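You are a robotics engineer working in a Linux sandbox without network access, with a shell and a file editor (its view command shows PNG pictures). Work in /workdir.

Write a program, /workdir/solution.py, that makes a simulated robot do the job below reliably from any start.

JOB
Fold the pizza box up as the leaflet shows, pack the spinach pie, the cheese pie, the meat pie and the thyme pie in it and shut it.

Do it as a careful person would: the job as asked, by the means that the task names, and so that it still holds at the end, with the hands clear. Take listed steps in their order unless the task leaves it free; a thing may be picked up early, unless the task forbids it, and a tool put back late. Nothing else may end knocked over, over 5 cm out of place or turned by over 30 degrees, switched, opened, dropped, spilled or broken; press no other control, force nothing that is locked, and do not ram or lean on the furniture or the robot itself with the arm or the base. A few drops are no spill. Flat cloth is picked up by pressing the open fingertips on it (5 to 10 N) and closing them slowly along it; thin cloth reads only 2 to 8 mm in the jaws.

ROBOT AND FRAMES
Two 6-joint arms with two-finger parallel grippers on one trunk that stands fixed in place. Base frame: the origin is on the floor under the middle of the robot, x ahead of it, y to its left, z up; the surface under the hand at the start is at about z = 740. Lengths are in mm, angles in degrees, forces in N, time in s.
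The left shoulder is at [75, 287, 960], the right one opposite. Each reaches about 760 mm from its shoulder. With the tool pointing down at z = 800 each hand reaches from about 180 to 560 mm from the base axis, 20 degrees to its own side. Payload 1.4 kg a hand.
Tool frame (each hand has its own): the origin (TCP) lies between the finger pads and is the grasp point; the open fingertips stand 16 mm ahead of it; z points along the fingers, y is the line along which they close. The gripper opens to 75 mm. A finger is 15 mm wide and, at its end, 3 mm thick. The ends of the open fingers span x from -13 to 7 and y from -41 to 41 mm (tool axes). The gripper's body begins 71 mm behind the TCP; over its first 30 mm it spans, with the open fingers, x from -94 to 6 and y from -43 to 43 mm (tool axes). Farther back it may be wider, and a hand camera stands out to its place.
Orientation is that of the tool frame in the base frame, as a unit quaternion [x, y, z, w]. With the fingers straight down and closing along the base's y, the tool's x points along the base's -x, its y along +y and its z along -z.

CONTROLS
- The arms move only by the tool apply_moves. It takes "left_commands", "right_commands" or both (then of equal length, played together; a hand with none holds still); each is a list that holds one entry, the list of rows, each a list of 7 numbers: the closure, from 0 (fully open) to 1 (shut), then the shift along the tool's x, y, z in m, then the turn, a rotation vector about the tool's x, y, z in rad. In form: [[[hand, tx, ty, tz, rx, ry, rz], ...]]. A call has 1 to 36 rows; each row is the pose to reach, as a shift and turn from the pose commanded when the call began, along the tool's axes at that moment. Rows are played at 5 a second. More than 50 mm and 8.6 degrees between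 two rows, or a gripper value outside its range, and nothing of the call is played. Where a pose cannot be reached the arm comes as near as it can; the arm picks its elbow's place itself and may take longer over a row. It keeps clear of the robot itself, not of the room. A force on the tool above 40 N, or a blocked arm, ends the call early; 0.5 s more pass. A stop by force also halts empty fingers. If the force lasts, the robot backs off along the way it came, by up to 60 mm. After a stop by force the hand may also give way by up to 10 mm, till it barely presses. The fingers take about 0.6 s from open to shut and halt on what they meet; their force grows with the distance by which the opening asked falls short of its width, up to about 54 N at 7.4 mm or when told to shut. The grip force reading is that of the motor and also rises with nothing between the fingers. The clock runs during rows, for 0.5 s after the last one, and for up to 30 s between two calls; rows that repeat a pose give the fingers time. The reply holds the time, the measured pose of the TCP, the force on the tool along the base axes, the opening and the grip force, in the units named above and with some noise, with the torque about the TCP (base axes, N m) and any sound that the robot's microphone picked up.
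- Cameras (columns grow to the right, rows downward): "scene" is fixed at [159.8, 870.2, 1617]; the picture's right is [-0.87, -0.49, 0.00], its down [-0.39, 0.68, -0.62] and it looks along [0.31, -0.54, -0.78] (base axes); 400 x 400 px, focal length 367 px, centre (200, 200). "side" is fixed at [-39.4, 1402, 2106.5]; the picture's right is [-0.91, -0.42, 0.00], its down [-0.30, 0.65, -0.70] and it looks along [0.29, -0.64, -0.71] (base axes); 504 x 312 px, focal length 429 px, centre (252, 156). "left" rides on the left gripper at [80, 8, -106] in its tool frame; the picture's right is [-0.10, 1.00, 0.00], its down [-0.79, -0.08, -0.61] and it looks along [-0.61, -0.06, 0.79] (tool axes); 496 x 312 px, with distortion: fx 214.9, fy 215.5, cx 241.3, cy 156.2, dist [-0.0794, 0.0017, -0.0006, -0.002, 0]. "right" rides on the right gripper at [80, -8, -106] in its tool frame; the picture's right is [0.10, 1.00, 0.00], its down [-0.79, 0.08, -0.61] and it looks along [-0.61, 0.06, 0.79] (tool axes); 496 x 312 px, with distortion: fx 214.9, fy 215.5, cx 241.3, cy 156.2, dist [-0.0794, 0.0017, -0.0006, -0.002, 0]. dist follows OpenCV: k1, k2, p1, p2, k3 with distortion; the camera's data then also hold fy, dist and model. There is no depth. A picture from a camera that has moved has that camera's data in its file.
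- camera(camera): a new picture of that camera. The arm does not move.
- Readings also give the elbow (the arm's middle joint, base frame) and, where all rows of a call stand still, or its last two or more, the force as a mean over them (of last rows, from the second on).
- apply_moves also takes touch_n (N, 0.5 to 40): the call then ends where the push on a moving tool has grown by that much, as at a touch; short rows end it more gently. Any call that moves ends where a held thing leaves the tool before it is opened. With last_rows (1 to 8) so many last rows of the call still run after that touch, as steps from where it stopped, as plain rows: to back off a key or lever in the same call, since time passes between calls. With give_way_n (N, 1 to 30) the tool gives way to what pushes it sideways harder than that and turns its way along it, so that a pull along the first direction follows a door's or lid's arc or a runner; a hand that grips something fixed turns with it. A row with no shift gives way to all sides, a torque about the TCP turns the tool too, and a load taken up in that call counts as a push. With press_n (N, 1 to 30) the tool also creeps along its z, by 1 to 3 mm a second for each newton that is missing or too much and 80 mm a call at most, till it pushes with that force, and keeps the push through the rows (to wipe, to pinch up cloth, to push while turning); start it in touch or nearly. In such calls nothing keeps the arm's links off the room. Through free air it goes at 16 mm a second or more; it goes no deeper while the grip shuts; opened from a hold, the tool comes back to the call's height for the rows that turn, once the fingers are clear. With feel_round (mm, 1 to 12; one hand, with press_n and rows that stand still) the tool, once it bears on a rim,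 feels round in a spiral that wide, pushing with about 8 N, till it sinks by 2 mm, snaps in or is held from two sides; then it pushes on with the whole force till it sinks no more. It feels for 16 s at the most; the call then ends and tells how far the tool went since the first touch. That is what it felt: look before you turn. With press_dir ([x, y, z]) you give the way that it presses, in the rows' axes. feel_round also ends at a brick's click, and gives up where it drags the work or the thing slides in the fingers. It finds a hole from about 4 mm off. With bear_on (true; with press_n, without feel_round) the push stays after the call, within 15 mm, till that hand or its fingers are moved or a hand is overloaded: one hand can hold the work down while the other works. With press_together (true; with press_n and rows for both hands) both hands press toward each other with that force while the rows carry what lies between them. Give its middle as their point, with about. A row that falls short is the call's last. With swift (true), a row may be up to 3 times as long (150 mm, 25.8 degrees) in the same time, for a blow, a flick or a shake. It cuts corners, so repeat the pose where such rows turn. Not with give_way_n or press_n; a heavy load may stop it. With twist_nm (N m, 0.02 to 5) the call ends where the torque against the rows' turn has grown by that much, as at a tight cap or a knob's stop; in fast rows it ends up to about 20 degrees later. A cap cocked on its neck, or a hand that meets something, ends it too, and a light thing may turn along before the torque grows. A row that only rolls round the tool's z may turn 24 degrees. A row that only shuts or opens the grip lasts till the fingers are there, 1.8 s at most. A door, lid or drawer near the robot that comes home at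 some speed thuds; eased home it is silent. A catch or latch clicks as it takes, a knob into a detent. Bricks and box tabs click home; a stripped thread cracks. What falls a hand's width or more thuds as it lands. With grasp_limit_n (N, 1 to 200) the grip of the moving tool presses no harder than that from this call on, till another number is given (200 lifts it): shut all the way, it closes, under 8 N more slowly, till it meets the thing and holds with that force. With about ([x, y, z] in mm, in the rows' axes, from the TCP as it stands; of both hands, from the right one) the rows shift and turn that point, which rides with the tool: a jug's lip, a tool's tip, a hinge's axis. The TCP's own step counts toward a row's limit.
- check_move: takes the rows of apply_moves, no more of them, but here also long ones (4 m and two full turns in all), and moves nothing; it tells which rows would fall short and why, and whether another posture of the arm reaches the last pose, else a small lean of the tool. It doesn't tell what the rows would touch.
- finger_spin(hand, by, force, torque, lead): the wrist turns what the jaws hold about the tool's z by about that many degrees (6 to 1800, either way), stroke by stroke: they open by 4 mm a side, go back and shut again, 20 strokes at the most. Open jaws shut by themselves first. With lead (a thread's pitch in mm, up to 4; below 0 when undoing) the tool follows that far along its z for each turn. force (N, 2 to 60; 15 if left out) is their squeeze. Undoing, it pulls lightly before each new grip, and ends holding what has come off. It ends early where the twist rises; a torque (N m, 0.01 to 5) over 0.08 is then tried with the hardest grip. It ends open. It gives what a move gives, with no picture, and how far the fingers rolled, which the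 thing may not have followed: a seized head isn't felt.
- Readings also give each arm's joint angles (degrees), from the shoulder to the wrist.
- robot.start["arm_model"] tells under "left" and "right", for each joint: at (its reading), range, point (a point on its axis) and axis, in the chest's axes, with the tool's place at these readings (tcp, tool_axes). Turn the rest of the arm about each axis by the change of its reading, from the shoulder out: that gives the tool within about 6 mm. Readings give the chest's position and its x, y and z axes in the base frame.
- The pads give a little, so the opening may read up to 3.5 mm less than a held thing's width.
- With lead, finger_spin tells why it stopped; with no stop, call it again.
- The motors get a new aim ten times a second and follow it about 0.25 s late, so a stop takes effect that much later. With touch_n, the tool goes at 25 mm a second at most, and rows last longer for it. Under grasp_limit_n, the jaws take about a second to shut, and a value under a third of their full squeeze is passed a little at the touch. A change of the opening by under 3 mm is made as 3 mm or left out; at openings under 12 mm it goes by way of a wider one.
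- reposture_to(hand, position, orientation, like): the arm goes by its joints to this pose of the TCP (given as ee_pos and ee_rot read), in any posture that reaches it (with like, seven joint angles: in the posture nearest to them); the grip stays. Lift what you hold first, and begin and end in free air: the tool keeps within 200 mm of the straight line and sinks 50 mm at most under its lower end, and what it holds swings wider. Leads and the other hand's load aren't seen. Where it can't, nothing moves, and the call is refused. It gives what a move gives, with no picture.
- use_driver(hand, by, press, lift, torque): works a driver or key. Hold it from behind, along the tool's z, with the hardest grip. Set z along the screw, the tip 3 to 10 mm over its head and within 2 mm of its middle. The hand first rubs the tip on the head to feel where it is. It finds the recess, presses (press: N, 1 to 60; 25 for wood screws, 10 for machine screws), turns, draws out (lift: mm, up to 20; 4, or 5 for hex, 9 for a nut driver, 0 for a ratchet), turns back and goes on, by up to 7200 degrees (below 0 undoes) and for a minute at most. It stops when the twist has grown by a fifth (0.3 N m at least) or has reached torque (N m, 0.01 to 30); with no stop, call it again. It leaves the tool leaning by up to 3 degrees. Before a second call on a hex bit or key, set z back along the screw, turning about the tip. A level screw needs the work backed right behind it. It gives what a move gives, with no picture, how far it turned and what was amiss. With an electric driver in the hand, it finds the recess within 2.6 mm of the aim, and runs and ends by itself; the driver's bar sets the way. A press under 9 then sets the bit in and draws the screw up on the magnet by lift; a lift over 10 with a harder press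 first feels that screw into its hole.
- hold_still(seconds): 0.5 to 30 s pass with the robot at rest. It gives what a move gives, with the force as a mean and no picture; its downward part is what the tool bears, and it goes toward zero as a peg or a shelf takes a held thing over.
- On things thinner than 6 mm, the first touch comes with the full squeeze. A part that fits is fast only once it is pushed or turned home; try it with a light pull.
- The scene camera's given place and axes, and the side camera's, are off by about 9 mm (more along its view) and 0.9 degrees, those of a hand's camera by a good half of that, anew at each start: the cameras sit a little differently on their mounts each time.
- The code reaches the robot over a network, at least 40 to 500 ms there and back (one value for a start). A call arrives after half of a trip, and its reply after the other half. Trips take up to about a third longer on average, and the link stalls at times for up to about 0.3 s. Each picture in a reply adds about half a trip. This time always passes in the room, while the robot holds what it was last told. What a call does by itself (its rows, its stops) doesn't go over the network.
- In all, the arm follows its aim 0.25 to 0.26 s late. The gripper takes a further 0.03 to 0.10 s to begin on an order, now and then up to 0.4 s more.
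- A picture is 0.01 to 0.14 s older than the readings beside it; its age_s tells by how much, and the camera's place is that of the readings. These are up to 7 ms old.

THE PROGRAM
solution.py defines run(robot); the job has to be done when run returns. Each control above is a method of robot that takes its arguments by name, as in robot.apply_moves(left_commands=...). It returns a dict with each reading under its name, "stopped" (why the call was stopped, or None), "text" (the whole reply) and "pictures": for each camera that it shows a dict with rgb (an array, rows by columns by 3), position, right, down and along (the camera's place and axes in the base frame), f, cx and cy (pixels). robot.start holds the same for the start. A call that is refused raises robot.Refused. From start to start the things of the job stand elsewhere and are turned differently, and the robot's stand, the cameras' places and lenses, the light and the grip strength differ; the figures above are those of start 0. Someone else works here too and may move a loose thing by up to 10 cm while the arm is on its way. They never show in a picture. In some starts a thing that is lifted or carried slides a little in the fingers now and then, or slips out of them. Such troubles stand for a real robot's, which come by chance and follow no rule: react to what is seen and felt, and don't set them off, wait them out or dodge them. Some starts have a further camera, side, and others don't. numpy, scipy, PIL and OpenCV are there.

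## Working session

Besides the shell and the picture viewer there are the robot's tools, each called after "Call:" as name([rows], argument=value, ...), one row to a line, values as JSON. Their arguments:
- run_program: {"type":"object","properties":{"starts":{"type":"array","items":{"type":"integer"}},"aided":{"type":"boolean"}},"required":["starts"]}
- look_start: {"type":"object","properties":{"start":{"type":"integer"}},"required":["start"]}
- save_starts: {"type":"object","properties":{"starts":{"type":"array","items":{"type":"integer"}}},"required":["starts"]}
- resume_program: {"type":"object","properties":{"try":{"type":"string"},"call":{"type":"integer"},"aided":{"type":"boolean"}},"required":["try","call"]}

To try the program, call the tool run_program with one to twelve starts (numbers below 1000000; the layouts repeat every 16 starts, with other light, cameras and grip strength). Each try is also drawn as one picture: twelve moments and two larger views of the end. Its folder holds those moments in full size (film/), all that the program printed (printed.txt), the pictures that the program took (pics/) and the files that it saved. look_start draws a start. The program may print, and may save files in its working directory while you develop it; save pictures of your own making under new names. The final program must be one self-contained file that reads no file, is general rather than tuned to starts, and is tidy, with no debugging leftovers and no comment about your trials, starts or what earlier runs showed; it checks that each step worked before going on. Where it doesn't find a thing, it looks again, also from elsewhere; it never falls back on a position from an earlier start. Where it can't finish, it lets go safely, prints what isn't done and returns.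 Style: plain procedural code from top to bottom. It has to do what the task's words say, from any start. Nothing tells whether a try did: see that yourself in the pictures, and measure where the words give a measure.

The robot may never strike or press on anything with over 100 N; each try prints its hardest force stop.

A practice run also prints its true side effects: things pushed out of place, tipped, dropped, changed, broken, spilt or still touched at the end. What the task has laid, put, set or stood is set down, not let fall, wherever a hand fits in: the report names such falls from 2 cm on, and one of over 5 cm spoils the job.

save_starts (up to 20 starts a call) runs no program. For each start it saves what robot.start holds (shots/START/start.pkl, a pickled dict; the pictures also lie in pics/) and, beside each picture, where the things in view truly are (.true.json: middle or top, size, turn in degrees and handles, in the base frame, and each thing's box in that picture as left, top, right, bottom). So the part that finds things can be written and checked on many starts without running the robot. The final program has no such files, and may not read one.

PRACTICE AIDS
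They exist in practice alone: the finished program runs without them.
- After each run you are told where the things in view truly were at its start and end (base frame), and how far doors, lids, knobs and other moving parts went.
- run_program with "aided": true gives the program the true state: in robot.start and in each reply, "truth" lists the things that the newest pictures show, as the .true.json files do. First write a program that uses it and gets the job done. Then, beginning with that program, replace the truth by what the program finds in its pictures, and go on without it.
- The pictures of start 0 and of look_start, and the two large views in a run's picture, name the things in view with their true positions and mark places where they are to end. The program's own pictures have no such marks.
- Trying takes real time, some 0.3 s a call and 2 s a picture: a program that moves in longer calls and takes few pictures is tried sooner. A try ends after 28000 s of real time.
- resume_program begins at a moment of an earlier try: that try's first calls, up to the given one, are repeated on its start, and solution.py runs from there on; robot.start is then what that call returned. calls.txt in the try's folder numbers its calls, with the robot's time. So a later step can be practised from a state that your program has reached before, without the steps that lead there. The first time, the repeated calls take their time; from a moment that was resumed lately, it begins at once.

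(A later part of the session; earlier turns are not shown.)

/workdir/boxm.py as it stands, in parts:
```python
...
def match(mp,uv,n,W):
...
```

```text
truly, at the start (base frame, mm): pizza box middle [506.0, 153.0, 741.0], turned 3.0 degrees; spinach pie middle [376.0, -278.0, 754.0], turned -66.0 degrees; pizza box inside top [506.0, 155.0, 743.0], turned 3.0 degrees; cheese pie middle [482.0, -323.0, 753.0], turned 106.0 degrees; meat pie middle [398.0, -353.0, 753.0], turned -75.0 degrees; thyme pie middle [456.0, -249.0, 753.0], turned -62.0 degrees; pizza box left side middle [383.0, 146.0, 741.0], turned to 0.0 degrees (shut 90.0, open 0.0); pizza box left front ear middle [391.0, 19.0, 741.0], turned to -0.0 degrees (shut 90.0, open 0.0); pizza box left back ear middle [376.0, 273.0, 741.0], turned to 0.0 degrees (shut 90.0, open 0.0); pizza box front wall middle [513.0, 25.0, 741.0], turned to -0.0 degrees (shut 90.0, open 0.0); pizza box wall top middle [515.0, -5.0, 741.0], turned to -0.0 degrees (shut 90.0, open 0.0); pizza box inner wall middle [517.0, -34.0, 741.0], turned to 0.0 degrees (shut 90.0, open 0.0); pizza box back wall middle [498.0, 281.0, 741.0], turned to -0.0 degrees (shut 90.0, open 0.0); small baking tin middle [427.0, -301.0, 746.0], turned -70.0 degrees; pizza box left lid wing middle [378.0, 401.0, 741.0], turned to 0.0 degrees (shut 90.0, open 0.0); pizza box right side middle [629.0, 160.0, 741.0], turned to 0.0 degrees (shut 90.0, open 0.0)
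truly, at the end (base frame, mm): pizza box middle [407.0, 121.0, 741.0], turned 8.0 degrees; spinach pie middle [431.0, 158.0, 753.0], turned 53.0 degrees; pizza box inside top [407.0, 123.0, 743.0], turned 8.0 degrees; meat pie middle [443.0, 86.0, 752.0], turned -35.0 degrees; thyme pie middle [374.0, 77.0, 752.0], turned 22.0 degrees; small baking tin middle [426.0, -301.0, 746.0], turned -70.0 degrees; pizza box back wall middle [393.0, 223.0, 768.0], turned to 87.7 degrees (shut 90.0, open 0.0); pizza box left back ear middle [327.0, 209.0, 768.0], turned to 89.5 degrees (shut 90.0, open 0.0); pizza box right back ear middle [460.0, 228.0, 768.0], turned to 89.5 degrees (shut 90.0, open 0.0); pizza box lid middle [406.0, 128.0, 791.0], turned to 94.1 degrees (shut 90.0, open 0.0); pizza box left lid wing middle [316.0, 113.0, 770.0], turned to 89.6 degrees (shut 90.0, open 0.0); pizza box right lid wing middle [499.0, 138.0, 770.0], turned to 88.1 degrees (shut 90.0, open 0.0); pizza box left side middle [312.0, 108.0, 768.0], turned to 89.7 degrees (shut 90.0, open 0.0); pizza box right side middle [503.0, 135.0, 768.0], turned to 89.7 degrees (shut 90.0, open 0.0); pizza box wall top middle [421.0, 24.0, 794.0], turned to 94.1 degrees (shut 90.0, open 0.0); pizza box lid flap middle [420.0, 32.0, 766.0], turned to 85.7 degrees (shut 90.0, open 0.0)
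truly, parts that move: pizza box left side turns from 90 (shut) to 0 (open) degrees: 0 at the start, 0 to 138.5 on the way, 89.7 at the end; pizza box left front ear turns from 90 (shut) to 0 (open) degrees: -0 at the start, -5.9 to 145.2 on the way, 89.6 at the end; pizza box left back ear turns from 90 (shut) to 0 (open) degrees: 0 at the start, -6 to 145 on the way, 89.5 at the end; pizza box front wall turns from 90 (shut) to 0 (open) degrees: -0 at the start, -0.2 to 90.5 on the way, 89.5 at the end; pizza box wall top turns from 90 (shut) to 0 (open) degrees: -0 at the start, -0.3 to 96.7 on the way, 94.1 at the end; pizza box inner wall turns from 90 (shut) to 0 (open) degrees: 0 at the start, 0 to 110.3 on the way, 85.1 at the end; pizza box back wall turns from 90 (shut) to 0 (open) degrees: -0 at the start, -0.8 to 87.7 on the way, 87.7 at the end; pizza box left lid wing turns from 90 (shut) to 0 (open) degrees: 0 at the start, 0 to 160.2 on the way, 89.6 at the end
0 1 2 3 4 5 6 7 8 9 10

start 111: the program ran to its end; ended at 1568 s after 1263 calls; force stops 0; side effects: none; picture: runs/077_start111/film.png
truly, at the start (base frame, mm): pizza box middle [445.0, 303.0, 741.0], turned 9.0 degrees; spinach pie middle [423.0, -107.0, 754.0], turned -16.0 degrees; pizza box inside top [444.0, 304.0, 743.0], turned 9.0 degrees; cheese pie middle [525.0, -54.0, 753.0], turned 156.0 degrees; meat pie middle [495.0, -139.0, 753.0], turned -25.0 degrees; thyme pie middle [452.0, -28.0, 753.0], turned -12.0 degrees; pizza box left side middle [323.0, 283.0, 741.0], turned to 0.0 degrees (shut 90.0, open 0.0); pizza box left front ear middle [344.0, 157.0, 741.0], turned to -0.0 degrees (shut 90.0, open 0.0); small baking tin middle [473.0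, -83.0, 746.0], turned -20.0 degrees; pizza box front wall middle [465.0, 176.0, 741.0], turned to -0.0 degrees (shut 90.0, open 0.0); pizza box wall top middle [470.0, 146.0, 741.0], turned to -0.0 degrees (shut 90.0, open 0.0); pizza box inner wall middle [475.0, 117.0, 741.0], turned to 0.0 degrees (shut 90.0, open 0.0); pizza box left back ear middle [303.0, 409.0, 741.0], turned to 0.0 degrees (shut 90.0, open 0.0); pizza box back wall middle [424.0, 429.0, 741.0], turned to -0.0 degrees (shut 90.0, open 0.0); pizza box right side middle [566.0, 322.0, 741.0], turned to 0.0 degrees (shut 90.0, open 0.0); pizza box right front ear middle [587.0, 196.0, 741.0], turned to -0.0 degrees (shut 90.0, open 0.0)
truly, at the end (base frame, mm): pizza box middle [394.0, 173.0, 741.0], turned 4.0 degrees; pizza box inside top [394.0, 174.0, 743.0], turned 4.0 degrees; cheese pie middle [350.0, 204.0, 752.0], turned -169.0 degrees; meat pie middle [430.0, 140.0, 752.0], turned 49.0 degrees; thyme pie middle [358.0, 133.0, 752.0], turned 23.0 degrees; pizza box back wall middle [386.0, 275.0, 768.0], turned to 87.6 degrees (shut 90.0, open 0.0); pizza box left back ear middle [319.0, 266.0, 768.0], turned to 89.5 degrees (shut 90.0, open 0.0); pizza box right back ear middle [454.0, 276.0, 768.0], turned to 89.5 degrees (shut 90.0, open 0.0); pizza box lid middle [394.0, 180.0, 795.0], turned to 92.3 degrees (shut 90.0, open 0.0); pizza box left lid wing middle [302.0, 169.0, 774.0], turned to 89.5 degrees (shut 90.0, open 0.0); pizza box left side middle [298.0, 165.0, 768.0], turned to 89.6 degrees (shut 90.0, open 0.0); pizza box right lid wing middle [485.0, 183.0, 774.0], turned to 90.4 degrees (shut 90.0, open 0.0); pizza box right side middle [490.0, 180.0, 768.0], turned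 to 89.6 degrees (shut 90.0, open 0.0); pizza box wall top middle [402.0, 74.0, 795.0], turned to 90.5 degrees (shut 90.0, open 0.0); pizza box lid flap middle [401.0, 83.0, 773.0], turned to 87.4 degrees (shut 90.0, open 0.0); pizza box inner wall middle [401.0, 78.0, 768.0], turned to 88.8 degrees (shut 90.0, open 0.0)
truly, parts that move: pizza box left side turns from 90 (shut) to 0 (open) degrees: 0 at the start, 0 to 137.2 on the way, 89.6 at the end; pizza box left front ear turns from 90 (shut) to 0 (open) degrees: -0 at the start, -3.8 to 145.4 on the way, 89.6 at the end; pizza box front wall turns from 90 (shut) to 0 (open) degrees: -0 at the start, -1.3 to 90.5 on the way, 89.5 at the end; pizza box wall top turns from 90 (shut) to 0 (open) degrees: -0 at the start, -0.3 to 96.4 on the way, 90.5 at the end; pizza box inner wall turns from 90 (shut) to 0 (open) degrees: 0 at the start, 0 to 110.3 on the way, 88.8 at the end; pizza box left back ear turns from 90 (shut) to 0 (open) degrees: 0 at the start, -4 to 145.3 on the way, 89.5 at the end; pizza box back wall turns from 90 (shut) to 0 (open) degrees: -0 at the start, -1.9 to 87.6 on the way, 87.6 at the end; pizza box right side turns from 90 (shut) to 0 (open) degrees: 0 at the start, 0 to 144.4 on the way, 89.6 at the end
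0 1 2 3 4 5 6 7 8 9 10

start 112: the program ran to its end; ended at 1532 s after 1237 calls; force stops 2, the hardest at 40 N; side effects: none; picture: runs/077_start112/film.png
truly, at the start (base frame, mm): pizza box middle [440.0, 317.0, 741.0], turned 1.0 degrees; spinach pie middle [497.0, -156.0, 754.0], turned -17.0 degrees; pizza box inside top [440.0, 318.0, 743.0], turned 1.0 degrees; cheese pie middle [600.0, -104.0, 753.0], turned 155.0 degrees; meat pie middle [568.0, -188.0, 753.0], turned -26.0 degrees; thyme pie middle [527.0, -76.0, 753.0], turned -13.0 degrees; pizza box left front ear middle [319.0, 187.0, 741.0], turned to -0.0 degrees (shut 90.0, open 0.0); pizza box wall top middle [443.0, 158.0, 741.0], turned to -0.0 degrees (shut 90.0, open 0.0); pizza box front wall middle [442.0, 188.0, 741.0], turned to -0.0 degrees (shut 90.0, open 0.0); pizza box inner wall middle [443.0, 129.0, 741.0], turned to 0.0 degrees (shut 90.0, open 0.0); small baking tin middle [547.0, -132.0, 746.0], turned -21.0 degrees; pizza box left side middle [317.0, 315.0, 741.0], turned to 0.0 degrees (shut 90.0, open 0.0); pizza box right front ear middle [565.0, 191.0, 741.0], turned to -0.0 degrees (shut 90.0, open 0.0); pizza box left back ear middle [315.0, 442.0, 741.0], turned to 0.0 degrees (shut 90.0, open 0.0); pizza box right side middle [563.0, 319.0, 741.0], turned to 0.0 degrees (shut 90.0, open 0.0); pizza box back wall middle [438.0, 445.0, 741.0], turned to -0.0 degrees (shut 90.0, open 0.0)
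truly, at the end (base frame, mm): pizza box middle [404.0, 132.0, 741.0], turned 8.0 degrees; spinach pie middle [427.0, 170.0, 753.0], turned 53.0 degrees; pizza box inside top [403.0, 133.0, 743.0], turned 8.0 degrees; cheese pie middle [357.0, 164.0, 752.0], turned -138.0 degrees; meat pie middle [437.0, 101.0, 752.0], turned 53.0 degrees; thyme pie middle [366.0, 91.0, 752.0], turned 24.0 degrees; pizza box back wall middle [390.0, 233.0, 768.0], turned to 87.7 degrees (shut 90.0, open 0.0); pizza box left back ear middle [324.0, 220.0, 768.0], turned to 89.5 degrees (shut 90.0, open 0.0); pizza box right back ear middle [457.0, 238.0, 768.0], turned to 89.5 degrees (shut 90.0, open 0.0); pizza box lid middle [403.0, 139.0, 792.0], turned to 94.0 degrees (shut 90.0, open 0.0); pizza box left lid wing middle [312.0, 123.0, 770.0], turned to 89.1 degrees (shut 90.0, open 0.0); pizza box left side middle [308.0, 118.0, 768.0], turned to 89.6 degrees (shut 90.0, open 0.0); pizza box right lid wing middle [494.0, 148.0, 770.0], turned to 90.4 degrees (shut 90.0, open 0.0); pizza box right side middle [499.0, 145.0, 768.0], turned to 89.6 degrees (shut 90.0, open 0.0); small baking tin middle [545.0, -145.0, 746.0], turned -22.0 degrees; red tin middle [510.0, -680.0, 760.0], turned -96.0 degrees
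truly, parts that move: pizza box left front ear turns from 90 (shut) to 0 (open) degrees: -0 at the start, -1.6 to 145.5 on the way, 89.6 at the end; pizza box wall top turns from 90 (shut) to 0 (open) degrees: -0 at the start, -0.3 to 94.9 on the way, 93 at the end; pizza box front wall turns from 90 (shut) to 0 (open) degrees: -0 at the start, -1.2 to 90.5 on the way, 89.5 at the end; pizza box inner wall turns from 90 (shut) to 0 (open) degrees: 0 at the start, 0 to 101.2 on the way, 86.2 at the end; pizza box left side turns from 90 (shut) to 0 (open) degrees: 0 at the start, 0 to 119.2 on the way, 89.6 at the end; pizza box right front ear turns from 90 (shut) to 0 (open) degrees: -0 at the start, -40.8 to 145.5 on the way, 89.6 at the end; pizza box left back ear turns from 90 (shut) to 0 (open) degrees: 0 at the start, 0 to 144.9 on the way, 89.5 at the end; pizza box right side turns from 90 (shut) to 0 (open) degrees: 0 at the start, 0 to 151.1 on the way, 89.6 at the end
0 1 2 3 4 5 6 7 8 9 10

start 113: the program ran to its end; ended at 1873 s after 1323 calls; force stops 0; side effects: none; picture: runs/077_start113/film.png
truly, at the start (base frame, mm): pizza box middle [502.0, 288.0, 741.0], turned 18.0 degrees; spinach pie middle [506.0, -128.0, 754.0], turned 96.0 degrees; pizza box inside top [502.0, 289.0, 743.0], turned 18.0 degrees; cheese pie middle [418.0, -53.0, 753.0], turned -92.0 degrees; meat pie middle [508.0, -49.0, 753.0], turned 87.0 degrees; thyme pie middle [421.0, -130.0, 753.0], turned 100.0 degrees; pizza box left side middle [385.0, 249.0, 741.0], turned to 0.0 degrees (shut 90.0, open 0.0); pizza box left back ear middle [345.0, 370.0, 741.0], turned to 0.0 degrees (shut 90.0, open 0.0); pizza box left front ear middle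 [425.0, 128.0, 741.0], turned to -0.0 degrees (shut 90.0, open 0.0); pizza box back wall middle [462.0, 409.0, 741.0], turned to -0.0 degrees (shut 90.0, open 0.0); pizza box front wall middle [542.0, 166.0, 741.0], turned to -0.0 degrees (shut 90.0, open 0.0); pizza box wall top middle [552.0, 137.0, 741.0], turned to -0.0 degrees (shut 90.0, open 0.0); pizza box inner wall middle [561.0, 110.0, 741.0], turned to 0.0 degrees (shut 90.0, open 0.0); pizza box left lid wing middle [315.0, 494.0, 741.0], turned to 0.0 degrees (shut 90.0, open 0.0); pizza box right side middle [619.0, 326.0, 741.0], turned to 0.0 degrees (shut 90.0, open 0.0); pizza box lid middle [423.0, 526.0, 741.0], turned to 0.0 degrees (shut 90.0, open 0.0)
truly, at the end (base frame, mm): pizza box middle [404.0, 133.0, 741.0], turned 7.0 degrees; spinach pie middle [428.0, 171.0, 753.0], turned 57.0 degrees; pizza box inside top [404.0, 135.0, 743.0], turned 7.0 degrees; cheese pie middle [358.0, 168.0, 752.0], turned -53.0 degrees; thyme pie middle [370.0, 92.0, 752.0], turned 107.0 degrees; pizza box back wall middle [391.0, 235.0, 768.0], turned to 87.7 degrees (shut 90.0, open 0.0); pizza box left back ear middle [325.0, 222.0, 768.0], turned to 89.5 degrees (shut 90.0, open 0.0); pizza box right back ear middle [458.0, 240.0, 768.0], turned to 89.5 degrees (shut 90.0, open 0.0); pizza box lid middle [403.0, 140.0, 793.0], turned to 93.3 degrees (shut 90.0, open 0.0); pizza box left lid wing middle [312.0, 125.0, 772.0], turned to 89.7 degrees (shut 90.0, open 0.0); pizza box right lid wing middle [495.0, 149.0, 772.0], turned to 88.1 degrees (shut 90.0, open 0.0); pizza box left side middle [308.0, 121.0, 768.0], turned to 89.7 degrees (shut 90.0, open 0.0); pizza box right side middle [500.0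, 146.0, 768.0], turned to 89.7 degrees (shut 90.0, open 0.0); small baking tin middle [478.0, -89.0, 746.0], turned 92.0 degrees; pizza box wall top middle [417.0, 36.0, 794.0], turned to 94.3 degrees (shut 90.0, open 0.0); pizza box lid flap middle [416.0, 44.0, 769.0], turned to 86.5 degrees (shut 90.0, open 0.0)
truly, parts that move: pizza box left side turns from 90 (shut) to 0 (open) degrees: 0 at the start, 0 to 139.5 on the way, 89.7 at the end; pizza box left back ear turns from 90 (shut) to 0 (open) degrees: 0 at the start, -7.4 to 144.8 on the way, 89.5 at the end; pizza box left front ear turns from 90 (shut) to 0 (open) degrees: -0 at the start, -7.1 to 145 on the way, 89.6 at the end; pizza box back wall turns from 90 (shut) to 0 (open) degrees: -0 at the start, -1.1 to 87.7 on the way, 87.7 at the end; pizza box front wall turns from 90 (shut) to 0 (open) degrees: -0 at the start, -0.2 to 90.5 on the way, 89.5 at the end; pizza box wall top turns from 90 (shut) to 0 (open) degrees: -0 at the start, -0.3 to 96.7 on the way, 94.3 at the end; pizza box inner wall turns from 90 (shut) to 0 (open) degrees: 0 at the start, 0 to 98.8 on the way, 84.9 at the end; pizza box left lid wing turns from 90 (shut) to 0 (open) degrees: 0 at the start, 0 to 157.6 on the way, 89.7 at the end
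0 1 2 3 4 5 6 7 8 9 10

start 114: the program ran to its end; ended at 1645 s after 1383 calls; force stops 1, the hardest at 40 N; side effects: none; picture: runs/077_start114/film.png
truly, at the start (base frame, mm): pizza box middle [499.0, 130.0, 741.0], turned 15.0 degrees; spinach pie middle [522.0, -225.0, 754.0], turned 98.0 degrees; pizza box inside top [499.0, 132.0, 743.0], turned 15.0 degrees; cheese pie middle [433.0, -152.0, 753.0], turned -90.0 degrees; meat pie middle [523.0, -146.0, 753.0], turned 89.0 degrees; thyme pie middle [438.0, -230.0, 753.0], turned 102.0 degrees; pizza box left side middle [380.0, 98.0, 741.0], turned to 0.0 degrees (shut 90.0, open 0.0); pizza box left back ear middle [347.0, 221.0, 741.0], turned to 0.0 degrees (shut 90.0, open 0.0); pizza box left front ear middle [414.0, -25.0, 741.0], turned to -0.0 degrees (shut 90.0, open 0.0); pizza box back wall middle [466.0, 254.0, 741.0], turned to -0.0 degrees (shut 90.0, open 0.0); pizza box left lid wing middle [323.0, 346.0, 741.0], turned to 0.0 degrees (shut 90.0, open 0.0); pizza box front wall middle [533.0, 6.0, 741.0], turned to -0.0 degrees (shut 90.0, open 0.0); pizza box wall top middle [541.0, -22.0, 741.0], turned to -0.0 degrees (shut 90.0, open 0.0); pizza box inner wall middle [549.0, -51.0, 741.0], turned to 0.0 degrees (shut 90.0, open 0.0); pizza box lid middle [433.0, 373.0, 741.0], turned to 0.0 degrees (shut 90.0, open 0.0); small baking tin middle [480.0, -188.0, 746.0], turned 94.0 degrees
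truly, at the end (base frame, mm): pizza box middle [397.0, 113.0, 741.0], turned 9.0 degrees; spinach pie middle [419.0, 148.0, 753.0], turned -131.0 degrees; pizza box inside top [397.0, 115.0, 743.0], turned 9.0 degrees; cheese pie middle [351.0, 139.0, 752.0], turned -81.0 degrees; meat pie middle [434.0, 82.0, 752.0], turned 128.0 degrees; pizza box back wall middle [382.0, 215.0, 768.0], turned to 87.8 degrees (shut 90.0, open 0.0); pizza box right back ear middle [449.0, 221.0, 768.0], turned to 89.5 degrees (shut 90.0, open 0.0); pizza box left back ear middle [316.0, 200.0, 768.0], turned to 89.5 degrees (shut 90.0, open 0.0); small baking tin middle [484.0, -189.0, 746.0], turned 93.0 degrees; pizza box lid middle [396.0, 120.0, 791.0], turned to 94.1 degrees (shut 90.0, open 0.0); pizza box right lid wing middle [488.0, 131.0, 770.0], turned to 89.7 degrees (shut 90.0, open 0.0); pizza box left lid wing middle [306.0, 103.0, 770.0], turned to 89.7 degrees (shut 90.0, open 0.0); pizza box right side middle [493.0, 128.0, 768.0], turned to 89.6 degrees (shut 90.0, open 0.0); pizza box left side middle [302.0, 98.0, 768.0], turned to 89.6 degrees (shut 90.0, open 0.0); pizza box wall top middle [413.0, 16.0, 794.0], turned to 92.7 degrees (shut 90.0, open 0.0); pizza box lid flap middle [411.0, 24.0, 766.0], turned to 85.7 degrees (shut 90.0, open 0.0)
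truly, parts that move: pizza box left side turns from 90 (shut) to 0 (open) degrees: 0 at the start, 0 to 117.6 on the way, 89.6 at the end; pizza box left back ear turns from 90 (shut) to 0 (open) degrees: 0 at the start, -1 to 144.7 on the way, 89.5 at the end; pizza box left front ear turns from 90 (shut) to 0 (open) degrees: -0 at the start, -1.5 to 145.9 on the way, 89.6 at the end; pizza box back wall turns from 90 (shut) to 0 (open) degrees: -0 at the start, -1.8 to 87.8 on the way, 87.8 at the end; pizza box left lid wing turns from 90 (shut) to 0 (open) degrees: 0 at the start, 0 to 159.8 on the way, 89.7 at the end; pizza box front wall turns from 90 (shut) to 0 (open) degrees: -0 at the start, -3.5 to 90.6 on the way, 89.5 at the end; pizza box wall top turns from 90 (shut) to 0 (open) degrees: -0 at the start, -0.3 to 97.3 on the way, 92.7 at the end; pizza box inner wall turns from 90 (shut) to 0 (open) degrees: 0 at the start, -0.1 to 110.7 on the way, 86.5 at the end
0 1 2 3 4 5 6 7 8 9 10

start 115: the program ran to its end; ended at 1725 s after 1169 calls; force stops 0; side effects: none; picture: runs/077_start115/film.png
truly, at the start (base frame, mm): pizza box middle [456.0, 164.0, 741.0], turned -1.0 degrees; spinach pie middle [664.0, -340.0, 754.0], turned 28.0 degrees; pizza box inside top [456.0, 166.0, 743.0], turned -1.0 degrees; cheese pie middle [701.0, -231.0, 753.0], turned -160.0 degrees; meat pie middle [738.0, -313.0, 753.0], turned 19.0 degrees; thyme pie middle [630.0, -262.0, 753.0], turned 32.0 degrees; pizza box left front ear middle [332.0, 38.0, 741.0], turned to -0.0 degrees (shut 90.0, open 0.0); pizza box left side middle [333.0, 166.0, 741.0], turned to -0.0 degrees (shut 90.0, open 0.0); pizza box front wall middle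 [455.0, 36.0, 741.0], turned to -0.0 degrees (shut 90.0, open 0.0); pizza box wall top middle [454.0, 6.0, 741.0], turned to -0.0 degrees (shut 90.0, open 0.0); pizza box inner wall middle [454.0, -23.0, 741.0], turned to 0.0 degrees (shut 90.0, open 0.0); pizza box left back ear middle [335.0, 294.0, 741.0], turned to 0.0 degrees (shut 90.0, open 0.0); pizza box back wall middle [458.0, 293.0, 741.0], turned to -0.0 degrees (shut 90.0, open 0.0); pizza box right front ear middle [578.0, 35.0, 741.0], turned to -0.0 degrees (shut 90.0, open 0.0); pizza box right side middle [579.0, 163.0, 741.0], turned to 0.0 degrees (shut 90.0, open 0.0); pizza box right back ear middle [581.0, 290.0, 741.0], turned to 0.0 degrees (shut 90.0, open 0.0)
truly, at the end (base frame, mm): pizza box middle [387.0, 129.0, 741.0], turned -1.0 degrees; spinach pie middle [422.0, 171.0, 753.0], turned 48.0 degrees; pizza box inside top [387.0, 131.0, 743.0], turned -1.0 degrees; cheese pie middle [345.0, 170.0, 752.0], turned -87.0 degrees; meat pie middle [420.0, 103.0, 752.0], turned 58.0 degrees; thyme pie middle [345.0, 98.0, 752.0], turned 91.0 degrees; pizza box back wall middle [388.0, 232.0, 768.0], turned to 87.7 degrees (shut 90.0, open 0.0); pizza box left back ear middle [320.0, 229.0, 768.0], turned to 89.5 degrees (shut 90.0, open 0.0); pizza box right back ear middle [455.0, 227.0, 768.0], turned to 89.5 degrees (shut 90.0, open 0.0); pizza box lid middle [387.0, 136.0, 793.0], turned to 93.2 degrees (shut 90.0, open 0.0); pizza box left lid wing middle [294.0, 134.0, 772.0], turned to 89.3 degrees (shut 90.0, open 0.0); pizza box left side middle [290.0, 130.0, 768.0], turned to 89.6 degrees (shut 90.0, open 0.0); pizza box right lid wing middle [479.0, 132.0, 772.0], turned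 to 89.2 degrees (shut 90.0, open 0.0); pizza box right side middle [483.0, 128.0, 768.0], turned to 89.7 degrees (shut 90.0, open 0.0); small baking tin middle [676.0, -292.0, 746.0], turned 23.0 degrees; pizza box wall top middle [386.0, 31.0, 794.0], turned to 91.3 degrees (shut 90.0, open 0.0)
truly, parts that move: pizza box left front ear turns from 90 (shut) to 0 (open) degrees: -0 at the start, -1.7 to 145.1 on the way, 89.6 at the end; pizza box left side turns from 90 (shut) to 0 (open) degrees: -0 at the start, -0 to 120.6 on the way, 89.6 at the end; pizza box front wall turns from 90 (shut) to 0 (open) degrees: -0 at the start, -0.4 to 90.5 on the way, 89.5 at the end; pizza box wall top turns from 90 (shut) to 0 (open) degrees: -0 at the start, -0.2 to 96.8 on the way, 91.3 at the end; pizza box inner wall turns from 90 (shut) to 0 (open) degrees: 0 at the start, 0 to 109.8 on the way, 87.9 at the end; pizza box left back ear turns from 90 (shut) to 0 (open) degrees: 0 at the start, 0 to 144.7 on the way, 89.5 at the end; pizza box back wall turns from 90 (shut) to 0 (open) degrees: -0 at the start, -1.7 to 87.7 on the way, 87.7 at the end; pizza box right front ear turns from 90 (shut) to 0 (open) degrees: -0 at the start, -37.1 to 145.6 on the way, 89.6 at the end
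0 1 2 3 4 5 6 7 8 9 10

start 129: the program ran to its end; ended at 1797 s after 1284 calls; force stops 0; side effects: none; picture: runs/077_start129/film.png
truly, at the start (base frame, mm): pizza box middle [502.0, 288.0, 741.0], turned 18.0 degrees; spinach pie middle [506.0, -128.0, 754.0], turned 96.0 degrees; pizza box inside top [502.0, 289.0, 743.0], turned 18.0 degrees; cheese pie middle [418.0, -53.0, 753.0], turned -92.0 degrees; meat pie middle [508.0, -49.0, 753.0], turned 87.0 degrees; thyme pie middle [421.0, -130.0, 753.0], turned 100.0 degrees; pizza box left side middle [385.0, 249.0, 741.0], turned to 0.0 degrees (shut 90.0, open 0.0); pizza box left front ear middle [425.0, 128.0, 741.0], turned to -0.0 degrees (shut 90.0, open 0.0); pizza box left back ear middle [345.0, 370.0, 741.0], turned to 0.0 degrees (shut 90.0, open 0.0); pizza box front wall middle [542.0, 166.0, 741.0], turned to -0.0 degrees (shut 90.0, open 0.0); pizza box wall top middle [552.0, 137.0, 741.0], turned to -0.0 degrees (shut 90.0, open 0.0); pizza box inner wall middle [561.0, 110.0, 741.0], turned to 0.0 degrees (shut 90.0, open 0.0); pizza box back wall middle [462.0, 409.0, 741.0], turned to -0.0 degrees (shut 90.0, open 0.0); pizza box left lid wing middle [315.0, 494.0, 741.0], turned to 0.0 degrees (shut 90.0, open 0.0); pizza box right side middle [619.0, 326.0, 741.0], turned to 0.0 degrees (shut 90.0, open 0.0); small baking tin middle [464.0, -90.0, 746.0], turned 92.0 degrees
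truly, at the end (base frame, mm): pizza box middle [393.0, 142.0, 741.0], turned 8.0 degrees; spinach pie middle [417.0, 177.0, 753.0], turned -132.0 degrees; pizza box inside top [393.0, 144.0, 743.0], turned 8.0 degrees; cheese pie middle [349.0, 172.0, 752.0], turned -54.0 degrees; meat pie middle [433.0, 111.0, 752.0], turned 141.0 degrees; thyme pie middle [361.0, 100.0, 752.0], turned 107.0 degrees; pizza box back wall middle [380.0, 244.0, 768.0], turned to 87.7 degrees (shut 90.0, open 0.0); pizza box left back ear middle [313.0, 231.0, 768.0], turned to 89.5 degrees (shut 90.0, open 0.0); pizza box right back ear middle [447.0, 249.0, 768.0], turned to 89.5 degrees (shut 90.0, open 0.0); pizza box lid middle [392.0, 149.0, 793.0], turned to 93.0 degrees (shut 90.0, open 0.0); pizza box left lid wing middle [302.0, 133.0, 772.0], turned to 89.9 degrees (shut 90.0, open 0.0); pizza box right lid wing middle [484.0, 158.0, 772.0], turned to 90.2 degrees (shut 90.0, open 0.0); pizza box left side middle [298.0, 129.0, 768.0], turned to 89.6 degrees (shut 90.0, open 0.0); pizza box right side middle [489.0, 155.0, 768.0], turned to 89.6 degrees (shut 90.0, open 0.0); small baking tin middle [480.0, -85.0, 746.0], turned 91.0 degrees; pizza box wall top middle [407.0, 44.0, 794.0], turned to 93.6 degrees (shut 90.0, open 0.0)
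truly, parts that move: pizza box left side turns from 90 (shut) to 0 (open) degrees: 0 at the start, 0 to 118.5 on the way, 89.6 at the end; pizza box left front ear turns from 90 (shut) to 0 (open) degrees: -0 at the start, -1.9 to 144.5 on the way, 89.6 at the end; pizza box left back ear turns from 90 (shut) to 0 (open) degrees: 0 at the start, 0 to 144.8 on the way, 89.5 at the end; pizza box front wall turns from 90 (shut) to 0 (open) degrees: -0 at the start, -1 to 90.5 on the way, 89.5 at the end; pizza box wall top turns from 90 (shut) to 0 (open) degrees: -0 at the start, -0.2 to 97.2 on the way, 93.6 at the end; pizza box inner wall turns from 90 (shut) to 0 (open) degrees: 0 at the start, 0 to 108.8 on the way, 85.7 at the end; pizza box back wall turns from 90 (shut) to 0 (open) degrees: -0 at the start, -1.2 to 87.7 on the way, 87.7 at the end; pizza box left lid wing turns from 90 (shut) to 0 (open) degrees: 0 at the start, 0 to 159.8 on the way, 89.9 at the end
0 1 2 3 4 5 6 7 8 9 10

start 131: the program ran to its end; ended at 1449 s after 1175 calls; force stops 0; side effects: none; picture: runs/077_start131/film.png
truly, at the start (base frame, mm): pizza box middle [456.0, 164.0, 741.0], turned -1.0 degrees; spinach pie middle [664.0, -340.0, 754.0], turned 28.0 degrees; pizza box inside top [456.0, 166.0, 743.0], turned -1.0 degrees; cheese pie middle [701.0, -231.0, 753.0], turned -160.0 degrees; meat pie middle [738.0, -313.0, 753.0], turned 19.0 degrees; thyme pie middle [630.0, -262.0, 753.0], turned 32.0 degrees; pizza box left front ear middle [332.0, 38.0, 741.0], turned to -0.0 degrees (shut 90.0, open 0.0); pizza box left side middle [333.0, 166.0, 741.0], turned to -0.0 degrees (shut 90.0, open 0.0); pizza box front wall middle [455.0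, 36.0, 741.0], turned to -0.0 degrees (shut 90.0, open 0.0); pizza box wall top middle [454.0, 6.0, 741.0], turned to -0.0 degrees (shut 90.0, open 0.0); pizza box inner wall middle [454.0, -23.0, 741.0], turned to 0.0 degrees (shut 90.0, open 0.0); pizza box left back ear middle [335.0, 294.0, 741.0], turned to 0.0 degrees (shut 90.0, open 0.0); pizza box back wall middle [458.0, 293.0, 741.0], turned to -0.0 degrees (shut 90.0, open 0.0); pizza box right front ear middle [578.0, 35.0, 741.0], turned to -0.0 degrees (shut 90.0, open 0.0); pizza box right side middle [579.0, 163.0, 741.0], turned to 0.0 degrees (shut 90.0, open 0.0); pizza box right back ear middle [581.0, 290.0, 741.0], turned to 0.0 degrees (shut 90.0, open 0.0)
truly, at the end (base frame, mm): pizza box middle [396.0, 129.0, 741.0], turned -1.0 degrees; spinach pie middle [429.0, 169.0, 753.0], turned 52.0 degrees; pizza box inside top [396.0, 131.0, 743.0], turned -1.0 degrees; cheese pie middle [355.0, 167.0, 752.0], turned -84.0 degrees; meat pie middle [434.0, 102.0, 752.0], turned 63.0 degrees; thyme pie middle [357.0, 95.0, 752.0], turned 92.0 degrees; pizza box back wall middle [398.0, 232.0, 768.0], turned to 87.7 degrees (shut 90.0, open 0.0); pizza box left back ear middle [330.0, 228.0, 768.0], turned to 89.5 degrees (shut 90.0, open 0.0); pizza box right back ear middle [465.0, 227.0, 768.0], turned to 89.5 degrees (shut 90.0, open 0.0); pizza box lid middle [396.0, 136.0, 792.0], turned to 93.9 degrees (shut 90.0, open 0.0); pizza box left lid wing middle [304.0, 134.0, 771.0], turned to 89.3 degrees (shut 90.0, open 0.0); pizza box left side middle [300.0, 130.0, 768.0], turned to 89.6 degrees (shut 90.0, open 0.0); pizza box right side middle [493.0, 128.0, 768.0], turned to 89.6 degrees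 (shut 90.0, open 0.0); small baking tin middle [673.0, -293.0, 746.0], turned 22.0 degrees; pizza box wall top middle [395.0, 31.0, 794.0], turned to 92.3 degrees (shut 90.0, open 0.0); pizza box lid flap middle [395.0, 39.0, 767.0], turned to 85.9 degrees (shut 90.0, open 0.0)
truly, parts that move: pizza box left front ear turns from 90 (shut) to 0 (open) degrees: -0 at the start, -1.5 to 145.1 on the way, 89.6 at the end; pizza box left side turns from 90 (shut) to 0 (open) degrees: -0 at the start, -0 to 119.6 on the way, 89.6 at the end; pizza box front wall turns from 90 (shut) to 0 (open) degrees: -0 at the start, -0.5 to 90.5 on the way, 89.5 at the end; pizza box wall top turns from 90 (shut) to 0 (open) degrees: -0 at the start, -0.3 to 97.1 on the way, 92.3 at the end; pizza box inner wall turns from 90 (shut) to 0 (open) degrees: 0 at the start, 0 to 107 on the way, 87 at the end; pizza box left back ear turns from 90 (shut) to 0 (open) degrees: 0 at the start, -0.8 to 144.8 on the way, 89.5 at the end; pizza box back wall turns from 90 (shut) to 0 (open) degrees: -0 at the start, -1.1 to 87.7 on the way, 87.7 at the end; pizza box right front ear turns from 90 (shut) to 0 (open) degrees: -0 at the start, -35.6 to 145.8 on the way, 89.6 at the end
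0 1 2 3 4 5 6 7 8 9 10

start 147: the program ran to its end; ended at 1361 s after 1200 calls; force stops 0; side effects: none; picture: runs/077_start147/film.png
truly, at the start (base frame, mm): pizza box middle [456.0, 164.0, 741.0], turned -1.0 degrees; spinach pie middle [664.0, -340.0, 754.0], turned 28.0 degrees; pizza box inside top [456.0, 166.0, 743.0], turned -1.0 degrees; cheese pie middle [701.0, -231.0, 753.0], turned -160.0 degrees; meat pie middle [738.0, -313.0, 753.0], turned 19.0 degrees; thyme pie middle [630.0, -262.0, 753.0], turned 32.0 degrees; pizza box left front ear middle [332.0, 38.0, 741.0], turned to -0.0 degrees (shut 90.0, open 0.0); pizza box left side middle [333.0, 166.0, 741.0], turned to -0.0 degrees (shut 90.0, open 0.0); pizza box front wall middle [455.0, 36.0, 741.0], turned to -0.0 degrees (shut 90.0, open 0.0); pizza box wall top middle [454.0, 6.0, 741.0], turned to -0.0 degrees (shut 90.0, open 0.0); pizza box inner wall middle [454.0, -23.0, 741.0], turned to 0.0 degrees (shut 90.0, open 0.0); pizza box left back ear middle [335.0, 294.0, 741.0], turned to 0.0 degrees (shut 90.0, open 0.0); pizza box back wall middle [458.0, 293.0, 741.0], turned to -0.0 degrees (shut 90.0, open 0.0); pizza box right front ear middle [578.0, 35.0, 741.0], turned to -0.0 degrees (shut 90.0, open 0.0); pizza box right side middle [579.0, 163.0, 741.0], turned to 0.0 degrees (shut 90.0, open 0.0); pizza box left lid wing middle [346.0, 421.0, 741.0], turned to 0.0 degrees (shut 90.0, open 0.0)
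truly, at the end (base frame, mm): pizza box middle [392.0, 123.0, 741.0], turned -2.0 degrees; spinach pie middle [424.0, 154.0, 753.0], turned 43.0 degrees; pizza box inside top [392.0, 125.0, 743.0], turned -2.0 degrees; cheese pie middle [350.0, 156.0, 752.0], turned -102.0 degrees; meat pie middle [424.0, 84.0, 752.0], turned 59.0 degrees; thyme pie middle [350.0, 84.0, 752.0], turned 90.0 degrees; pizza box left back ear middle [328.0, 223.0, 768.0], turned to 89.5 degrees (shut 90.0, open 0.0); pizza box back wall middle [395.0, 226.0, 768.0], turned to 87.6 degrees (shut 90.0, open 0.0); pizza box right back ear middle [462.0, 219.0, 768.0], turned to 89.5 degrees (shut 90.0, open 0.0); pizza box lid middle [393.0, 130.0, 795.0], turned to 92.3 degrees (shut 90.0, open 0.0); pizza box left lid wing middle [300.0, 129.0, 774.0], turned to 89.6 degrees (shut 90.0, open 0.0); pizza box left side middle [296.0, 125.0, 768.0], turned to 89.5 degrees (shut 90.0, open 0.0); pizza box right lid wing middle [484.0, 124.0, 774.0], turned to 90.4 degrees (shut 90.0, open 0.0); pizza box right side middle [489.0, 120.0, 768.0], turned to 89.5 degrees (shut 90.0, open 0.0); small baking tin middle [677.0, -301.0, 746.0], turned 23.0 degrees; pizza box wall top middle [390.0, 24.0, 795.0], turned to 90.5 degrees (shut 90.0, open 0.0)
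truly, parts that move: pizza box left front ear turns from 90 (shut) to 0 (open) degrees: -0 at the start, -1.6 to 145 on the way, 89.6 at the end; pizza box left side turns from 90 (shut) to 0 (open) degrees: -0 at the start, -0.1 to 120.8 on the way, 89.5 at the end; pizza box front wall turns from 90 (shut) to 0 (open) degrees: -0 at the start, -1.2 to 90.5 on the way, 89.5 at the end; pizza box wall top turns from 90 (shut) to 0 (open) degrees: -0 at the start, -0.3 to 97 on the way, 90.5 at the end; pizza box inner wall turns from 90 (shut) to 0 (open) degrees: 0 at the start, 0 to 110 on the way, 88.7 at the end; pizza box left back ear turns from 90 (shut) to 0 (open) degrees: 0 at the start, 0 to 144.8 on the way, 89.5 at the end; pizza box back wall turns from 90 (shut) to 0 (open) degrees: -0 at the start, -1.1 to 87.6 on the way, 87.6 at the end; pizza box right front ear turns from 90 (shut) to 0 (open) degrees: -0 at the start, -35.5 to 145.6 on the way, 89.6 at the end
0 1 2 3 4 5 6 7 8 9 10
```

```bash
cd /workdir; cp -r src bak/src_run77; awk '/kept .* 6 t=/{p=1} p{print} /kept .* 7 t=/{exit}' runs/077_start109/log.txt | cut -c1-130; cat > t_pie.py <<'E'
import glob,re,sys,collections
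D=collections.defaultdict(list)
for run in sys.argv[1:]:
  for f in sorted(glob.glob(f'runs/{run}_start*/log.txt')):
    name=None
    for l in open(f):
        m=re.match(r'(\w+) take',l)
        if m: name=m[1]; D[name].append([f.split('start')[1].split('/')[0]])
        m=re.match(r' +(gripped|lifted|held) ([\d.]+) ([\d.-]+)',l)
        if m: D[name][-1].append('%.0f/%s'%(float(m[2]),m[3]))
for n,v in D.items(): print(n,' | '.join(' '.join(x) for x in v))
E
python3 t_pie.py 076 077
```

```text
== kept 834 6 t=1017
   see spinach [ 409. -301.] 0.54 [ 356. -279.   28.]
   closer 0.58 [ 356. -279.   32.]
spinach take -58 28 [-1. -3. -8.] 0.74 put 54 28 [30. 34.]
   touch -0.8
   gripped 56.5 1.3
   lifted 52.0 2.3
   held 52.0 2.0
   packed [33.3 29.6] []
cheese take 330 16 [1. 1. 0.] 0.79 put 54 16 [-42.  34.]
   touch -1.3
   gripped 45.6 2.9
   lifted 45.6 2.8
   held 45.4 2.5
   packed [-43.9  33.4] []
meat take 8 16 [-1. -5.  4.] 0.84 put 54 16 [ 30. -38.]
   touch -1.7
   gripped 49.8 0.5
   lifted 39.7 8.9
   held 40.0 6.3
   see meat [426.5  87.3] 0.43 [426.5  77.3  52. ]
   packed [ 28.9 -46. ] []
thyme take 330 10 [2. 3. 0.] 0.79 put 54 10 [-42. -38.]
   touch -3.1
   gripped 45.1 3.2
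   lifted 45.1 3.2
   held 45.1 3.3
   packed [-43.2 -37.3] []
#1071 pack the pies est [391.  119.5   8.4] fs=91 ns=91 ffe=87 nfe=86 fbe=85 nbe=88 front=91 top=84 inner=95 back=28 lid=-2 fw=88 
      T:  |
== kept 1071 7 t=1267
spinach 100 54/1.9 54/2.5 54/2.2 | 101 54/2.1 54/1.9 54/1.7 | 102 54/1.8 54/1.7 54/1.7 | 103 52/2.0 52/2.1 52/1.8 | 104 54/1.2 54/1.4 54/1.4 | 110 51/2.6 51/2.6 51/2.6 | 117 52/1.8 52/2.0 52/1.7 | 96 53/1.1 53/1.5 53/1.6 | 97 53/2.6 53/2.1 49/4.1 | 98 53/1.6 53/2.4 53/1.8 | 106 53/1.5 53/1.2 53/1.5 | 107 52/2.2 52/1.9 52/2.3 | 108 53/1.8 53/1.6 53/1.0 | 109 56/1.3 52/2.3 52/2.0 | 111 53/1.3 53/1.5 53/1.4 | 112 52/2.2 52/1.6 52/1.5 | 113 53/2.4 53/1.9 53/1.6 | 114 54/1.7 54/1.4 54/1.4 | 115 53/2.4 53/2.3 53/2.5 | 129 54/1.8 54/1.9 54/1.3 | 131 52/2.0 52/2.7 52/1.8 | 147 54/1.6 54/1.0 53/1.2
cheese 100 49/1.1 49/1.1 49/0.8 | 101 44/2.8 44/3.1 44/3.4 | 102 45/3.3 45/2.9 45/2.8 | 103 49/1.2 49/1.1 49/1.4 | 104 45/3.0 45/3.5 45/2.9 | 110 46/2.8 46/2.7 46/3.1 | 117 49/0.5 46/2.7 46/2.6 | 96 45/3.4 45/3.3 45/2.7 | 97 46/2.9 46/3.3 46/2.5 | 98 45/3.1 45/3.1 45/3.8 | 106 44/3.3 44/3.4 44/3.2 | 107 45/2.8 45/2.8 45/3.4 | 108 46/2.1 46/1.2 46/1.9 | 109 46/2.9 46/2.8 45/2.5 | 111 45/2.5 45/3.0 45/2.6 | 112 45/3.1 45/2.6 45/3.4 | 113 45/3.1 45/3.8 45/3.1 | 114 42/4.5 42/5.0 42/5.3 | 115 45/2.5 45/2.5 45/2.4 | 129 45/3.3 45/3.9 45/3.6 | 131 49/0.6 49/0.8 48/1.2 | 147 45/3.0 45/3.1 45/2.9
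meat 100 46/2.5 46/1.6 46/2.4 | 101 46/2.9 46/2.7 46/2.6 | 102 46/2.6 46/2.5 46/2.6 | 103 44/3.8 44/3.5 44/3.5 | 104 46/2.7 46/3.0 46/2.6 | 110 46/2.9 46/2.2 46/3.0 | 117 45/3.2 45/2.7 45/3.2 | 96 46/2.2 46/3.0 46/3.5 | 97 46/2.3 46/2.4 46/2.8 | 98 45/3.1 45/2.7 45/2.7 | 106 47/2.5 47/2.6 47/2.7 | 107 45/3.5 45/2.9 45/2.6 | 108 44/3.8 44/3.7 44/3.6 | 109 50/0.5 40/8.9 40/6.3 | 111 46/1.8 46/2.0 46/2.5 | 112 46/2.6 46/2.6 46/2.8 | 113 45/2.7 45/2.7 45/2.5 | 114 45/3.2 45/2.5 45/2.7 | 115 46/2.1 46/2.3 46/1.9 | 129 48/1.8 48/1.2 48/1.5 | 131 48/1.5 48/1.4 48/1.3 | 147 45/3.3 45/2.6 45/2.8
thyme 100 45/2.9 45/3.0 45/2.7 | 101 0/33.9 0/34.2 | 101 44/3.2 44/3.6 44/3.6 | 102 46/2.8 46/3.4 46/3.2 | 103 46/2.8 46/3.0 46/2.7 | 104 46/2.4 46/2.0 46/2.3 | 110 45/3.2 45/3.2 45/3.2 | 117 44/3.6 44/3.2 44/3.1 | 96 44/3.9 44/3.6 44/4.1 | 97 46/2.2 46/2.1 46/2.5 | 98 47/2.6 47/2.2 47/2.3 | 106 44/3.9 44/4.2 44/3.7 | 107 45/3.1 45/3.7 45/3.3 | 108 44/4.1 44/3.1 44/3.4 | 109 45/3.2 45/3.2 45/3.3 | 111 50/1.7 50/0.6 50/1.0 | 112 44/3.5 44/3.5 44/3.3 | 113 45/3.0 45/3.2 45/3.3 | 114 46/2.8 46/2.6 46/2.6 | 115 45/3.3 45/3.6 45/2.7 | 129 49/1.1 49/1.3 49/0.9 | 131 46/2.4 46/3.1 46/3.1 | 147 44/3.3 44/3.4 44/2.9
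```

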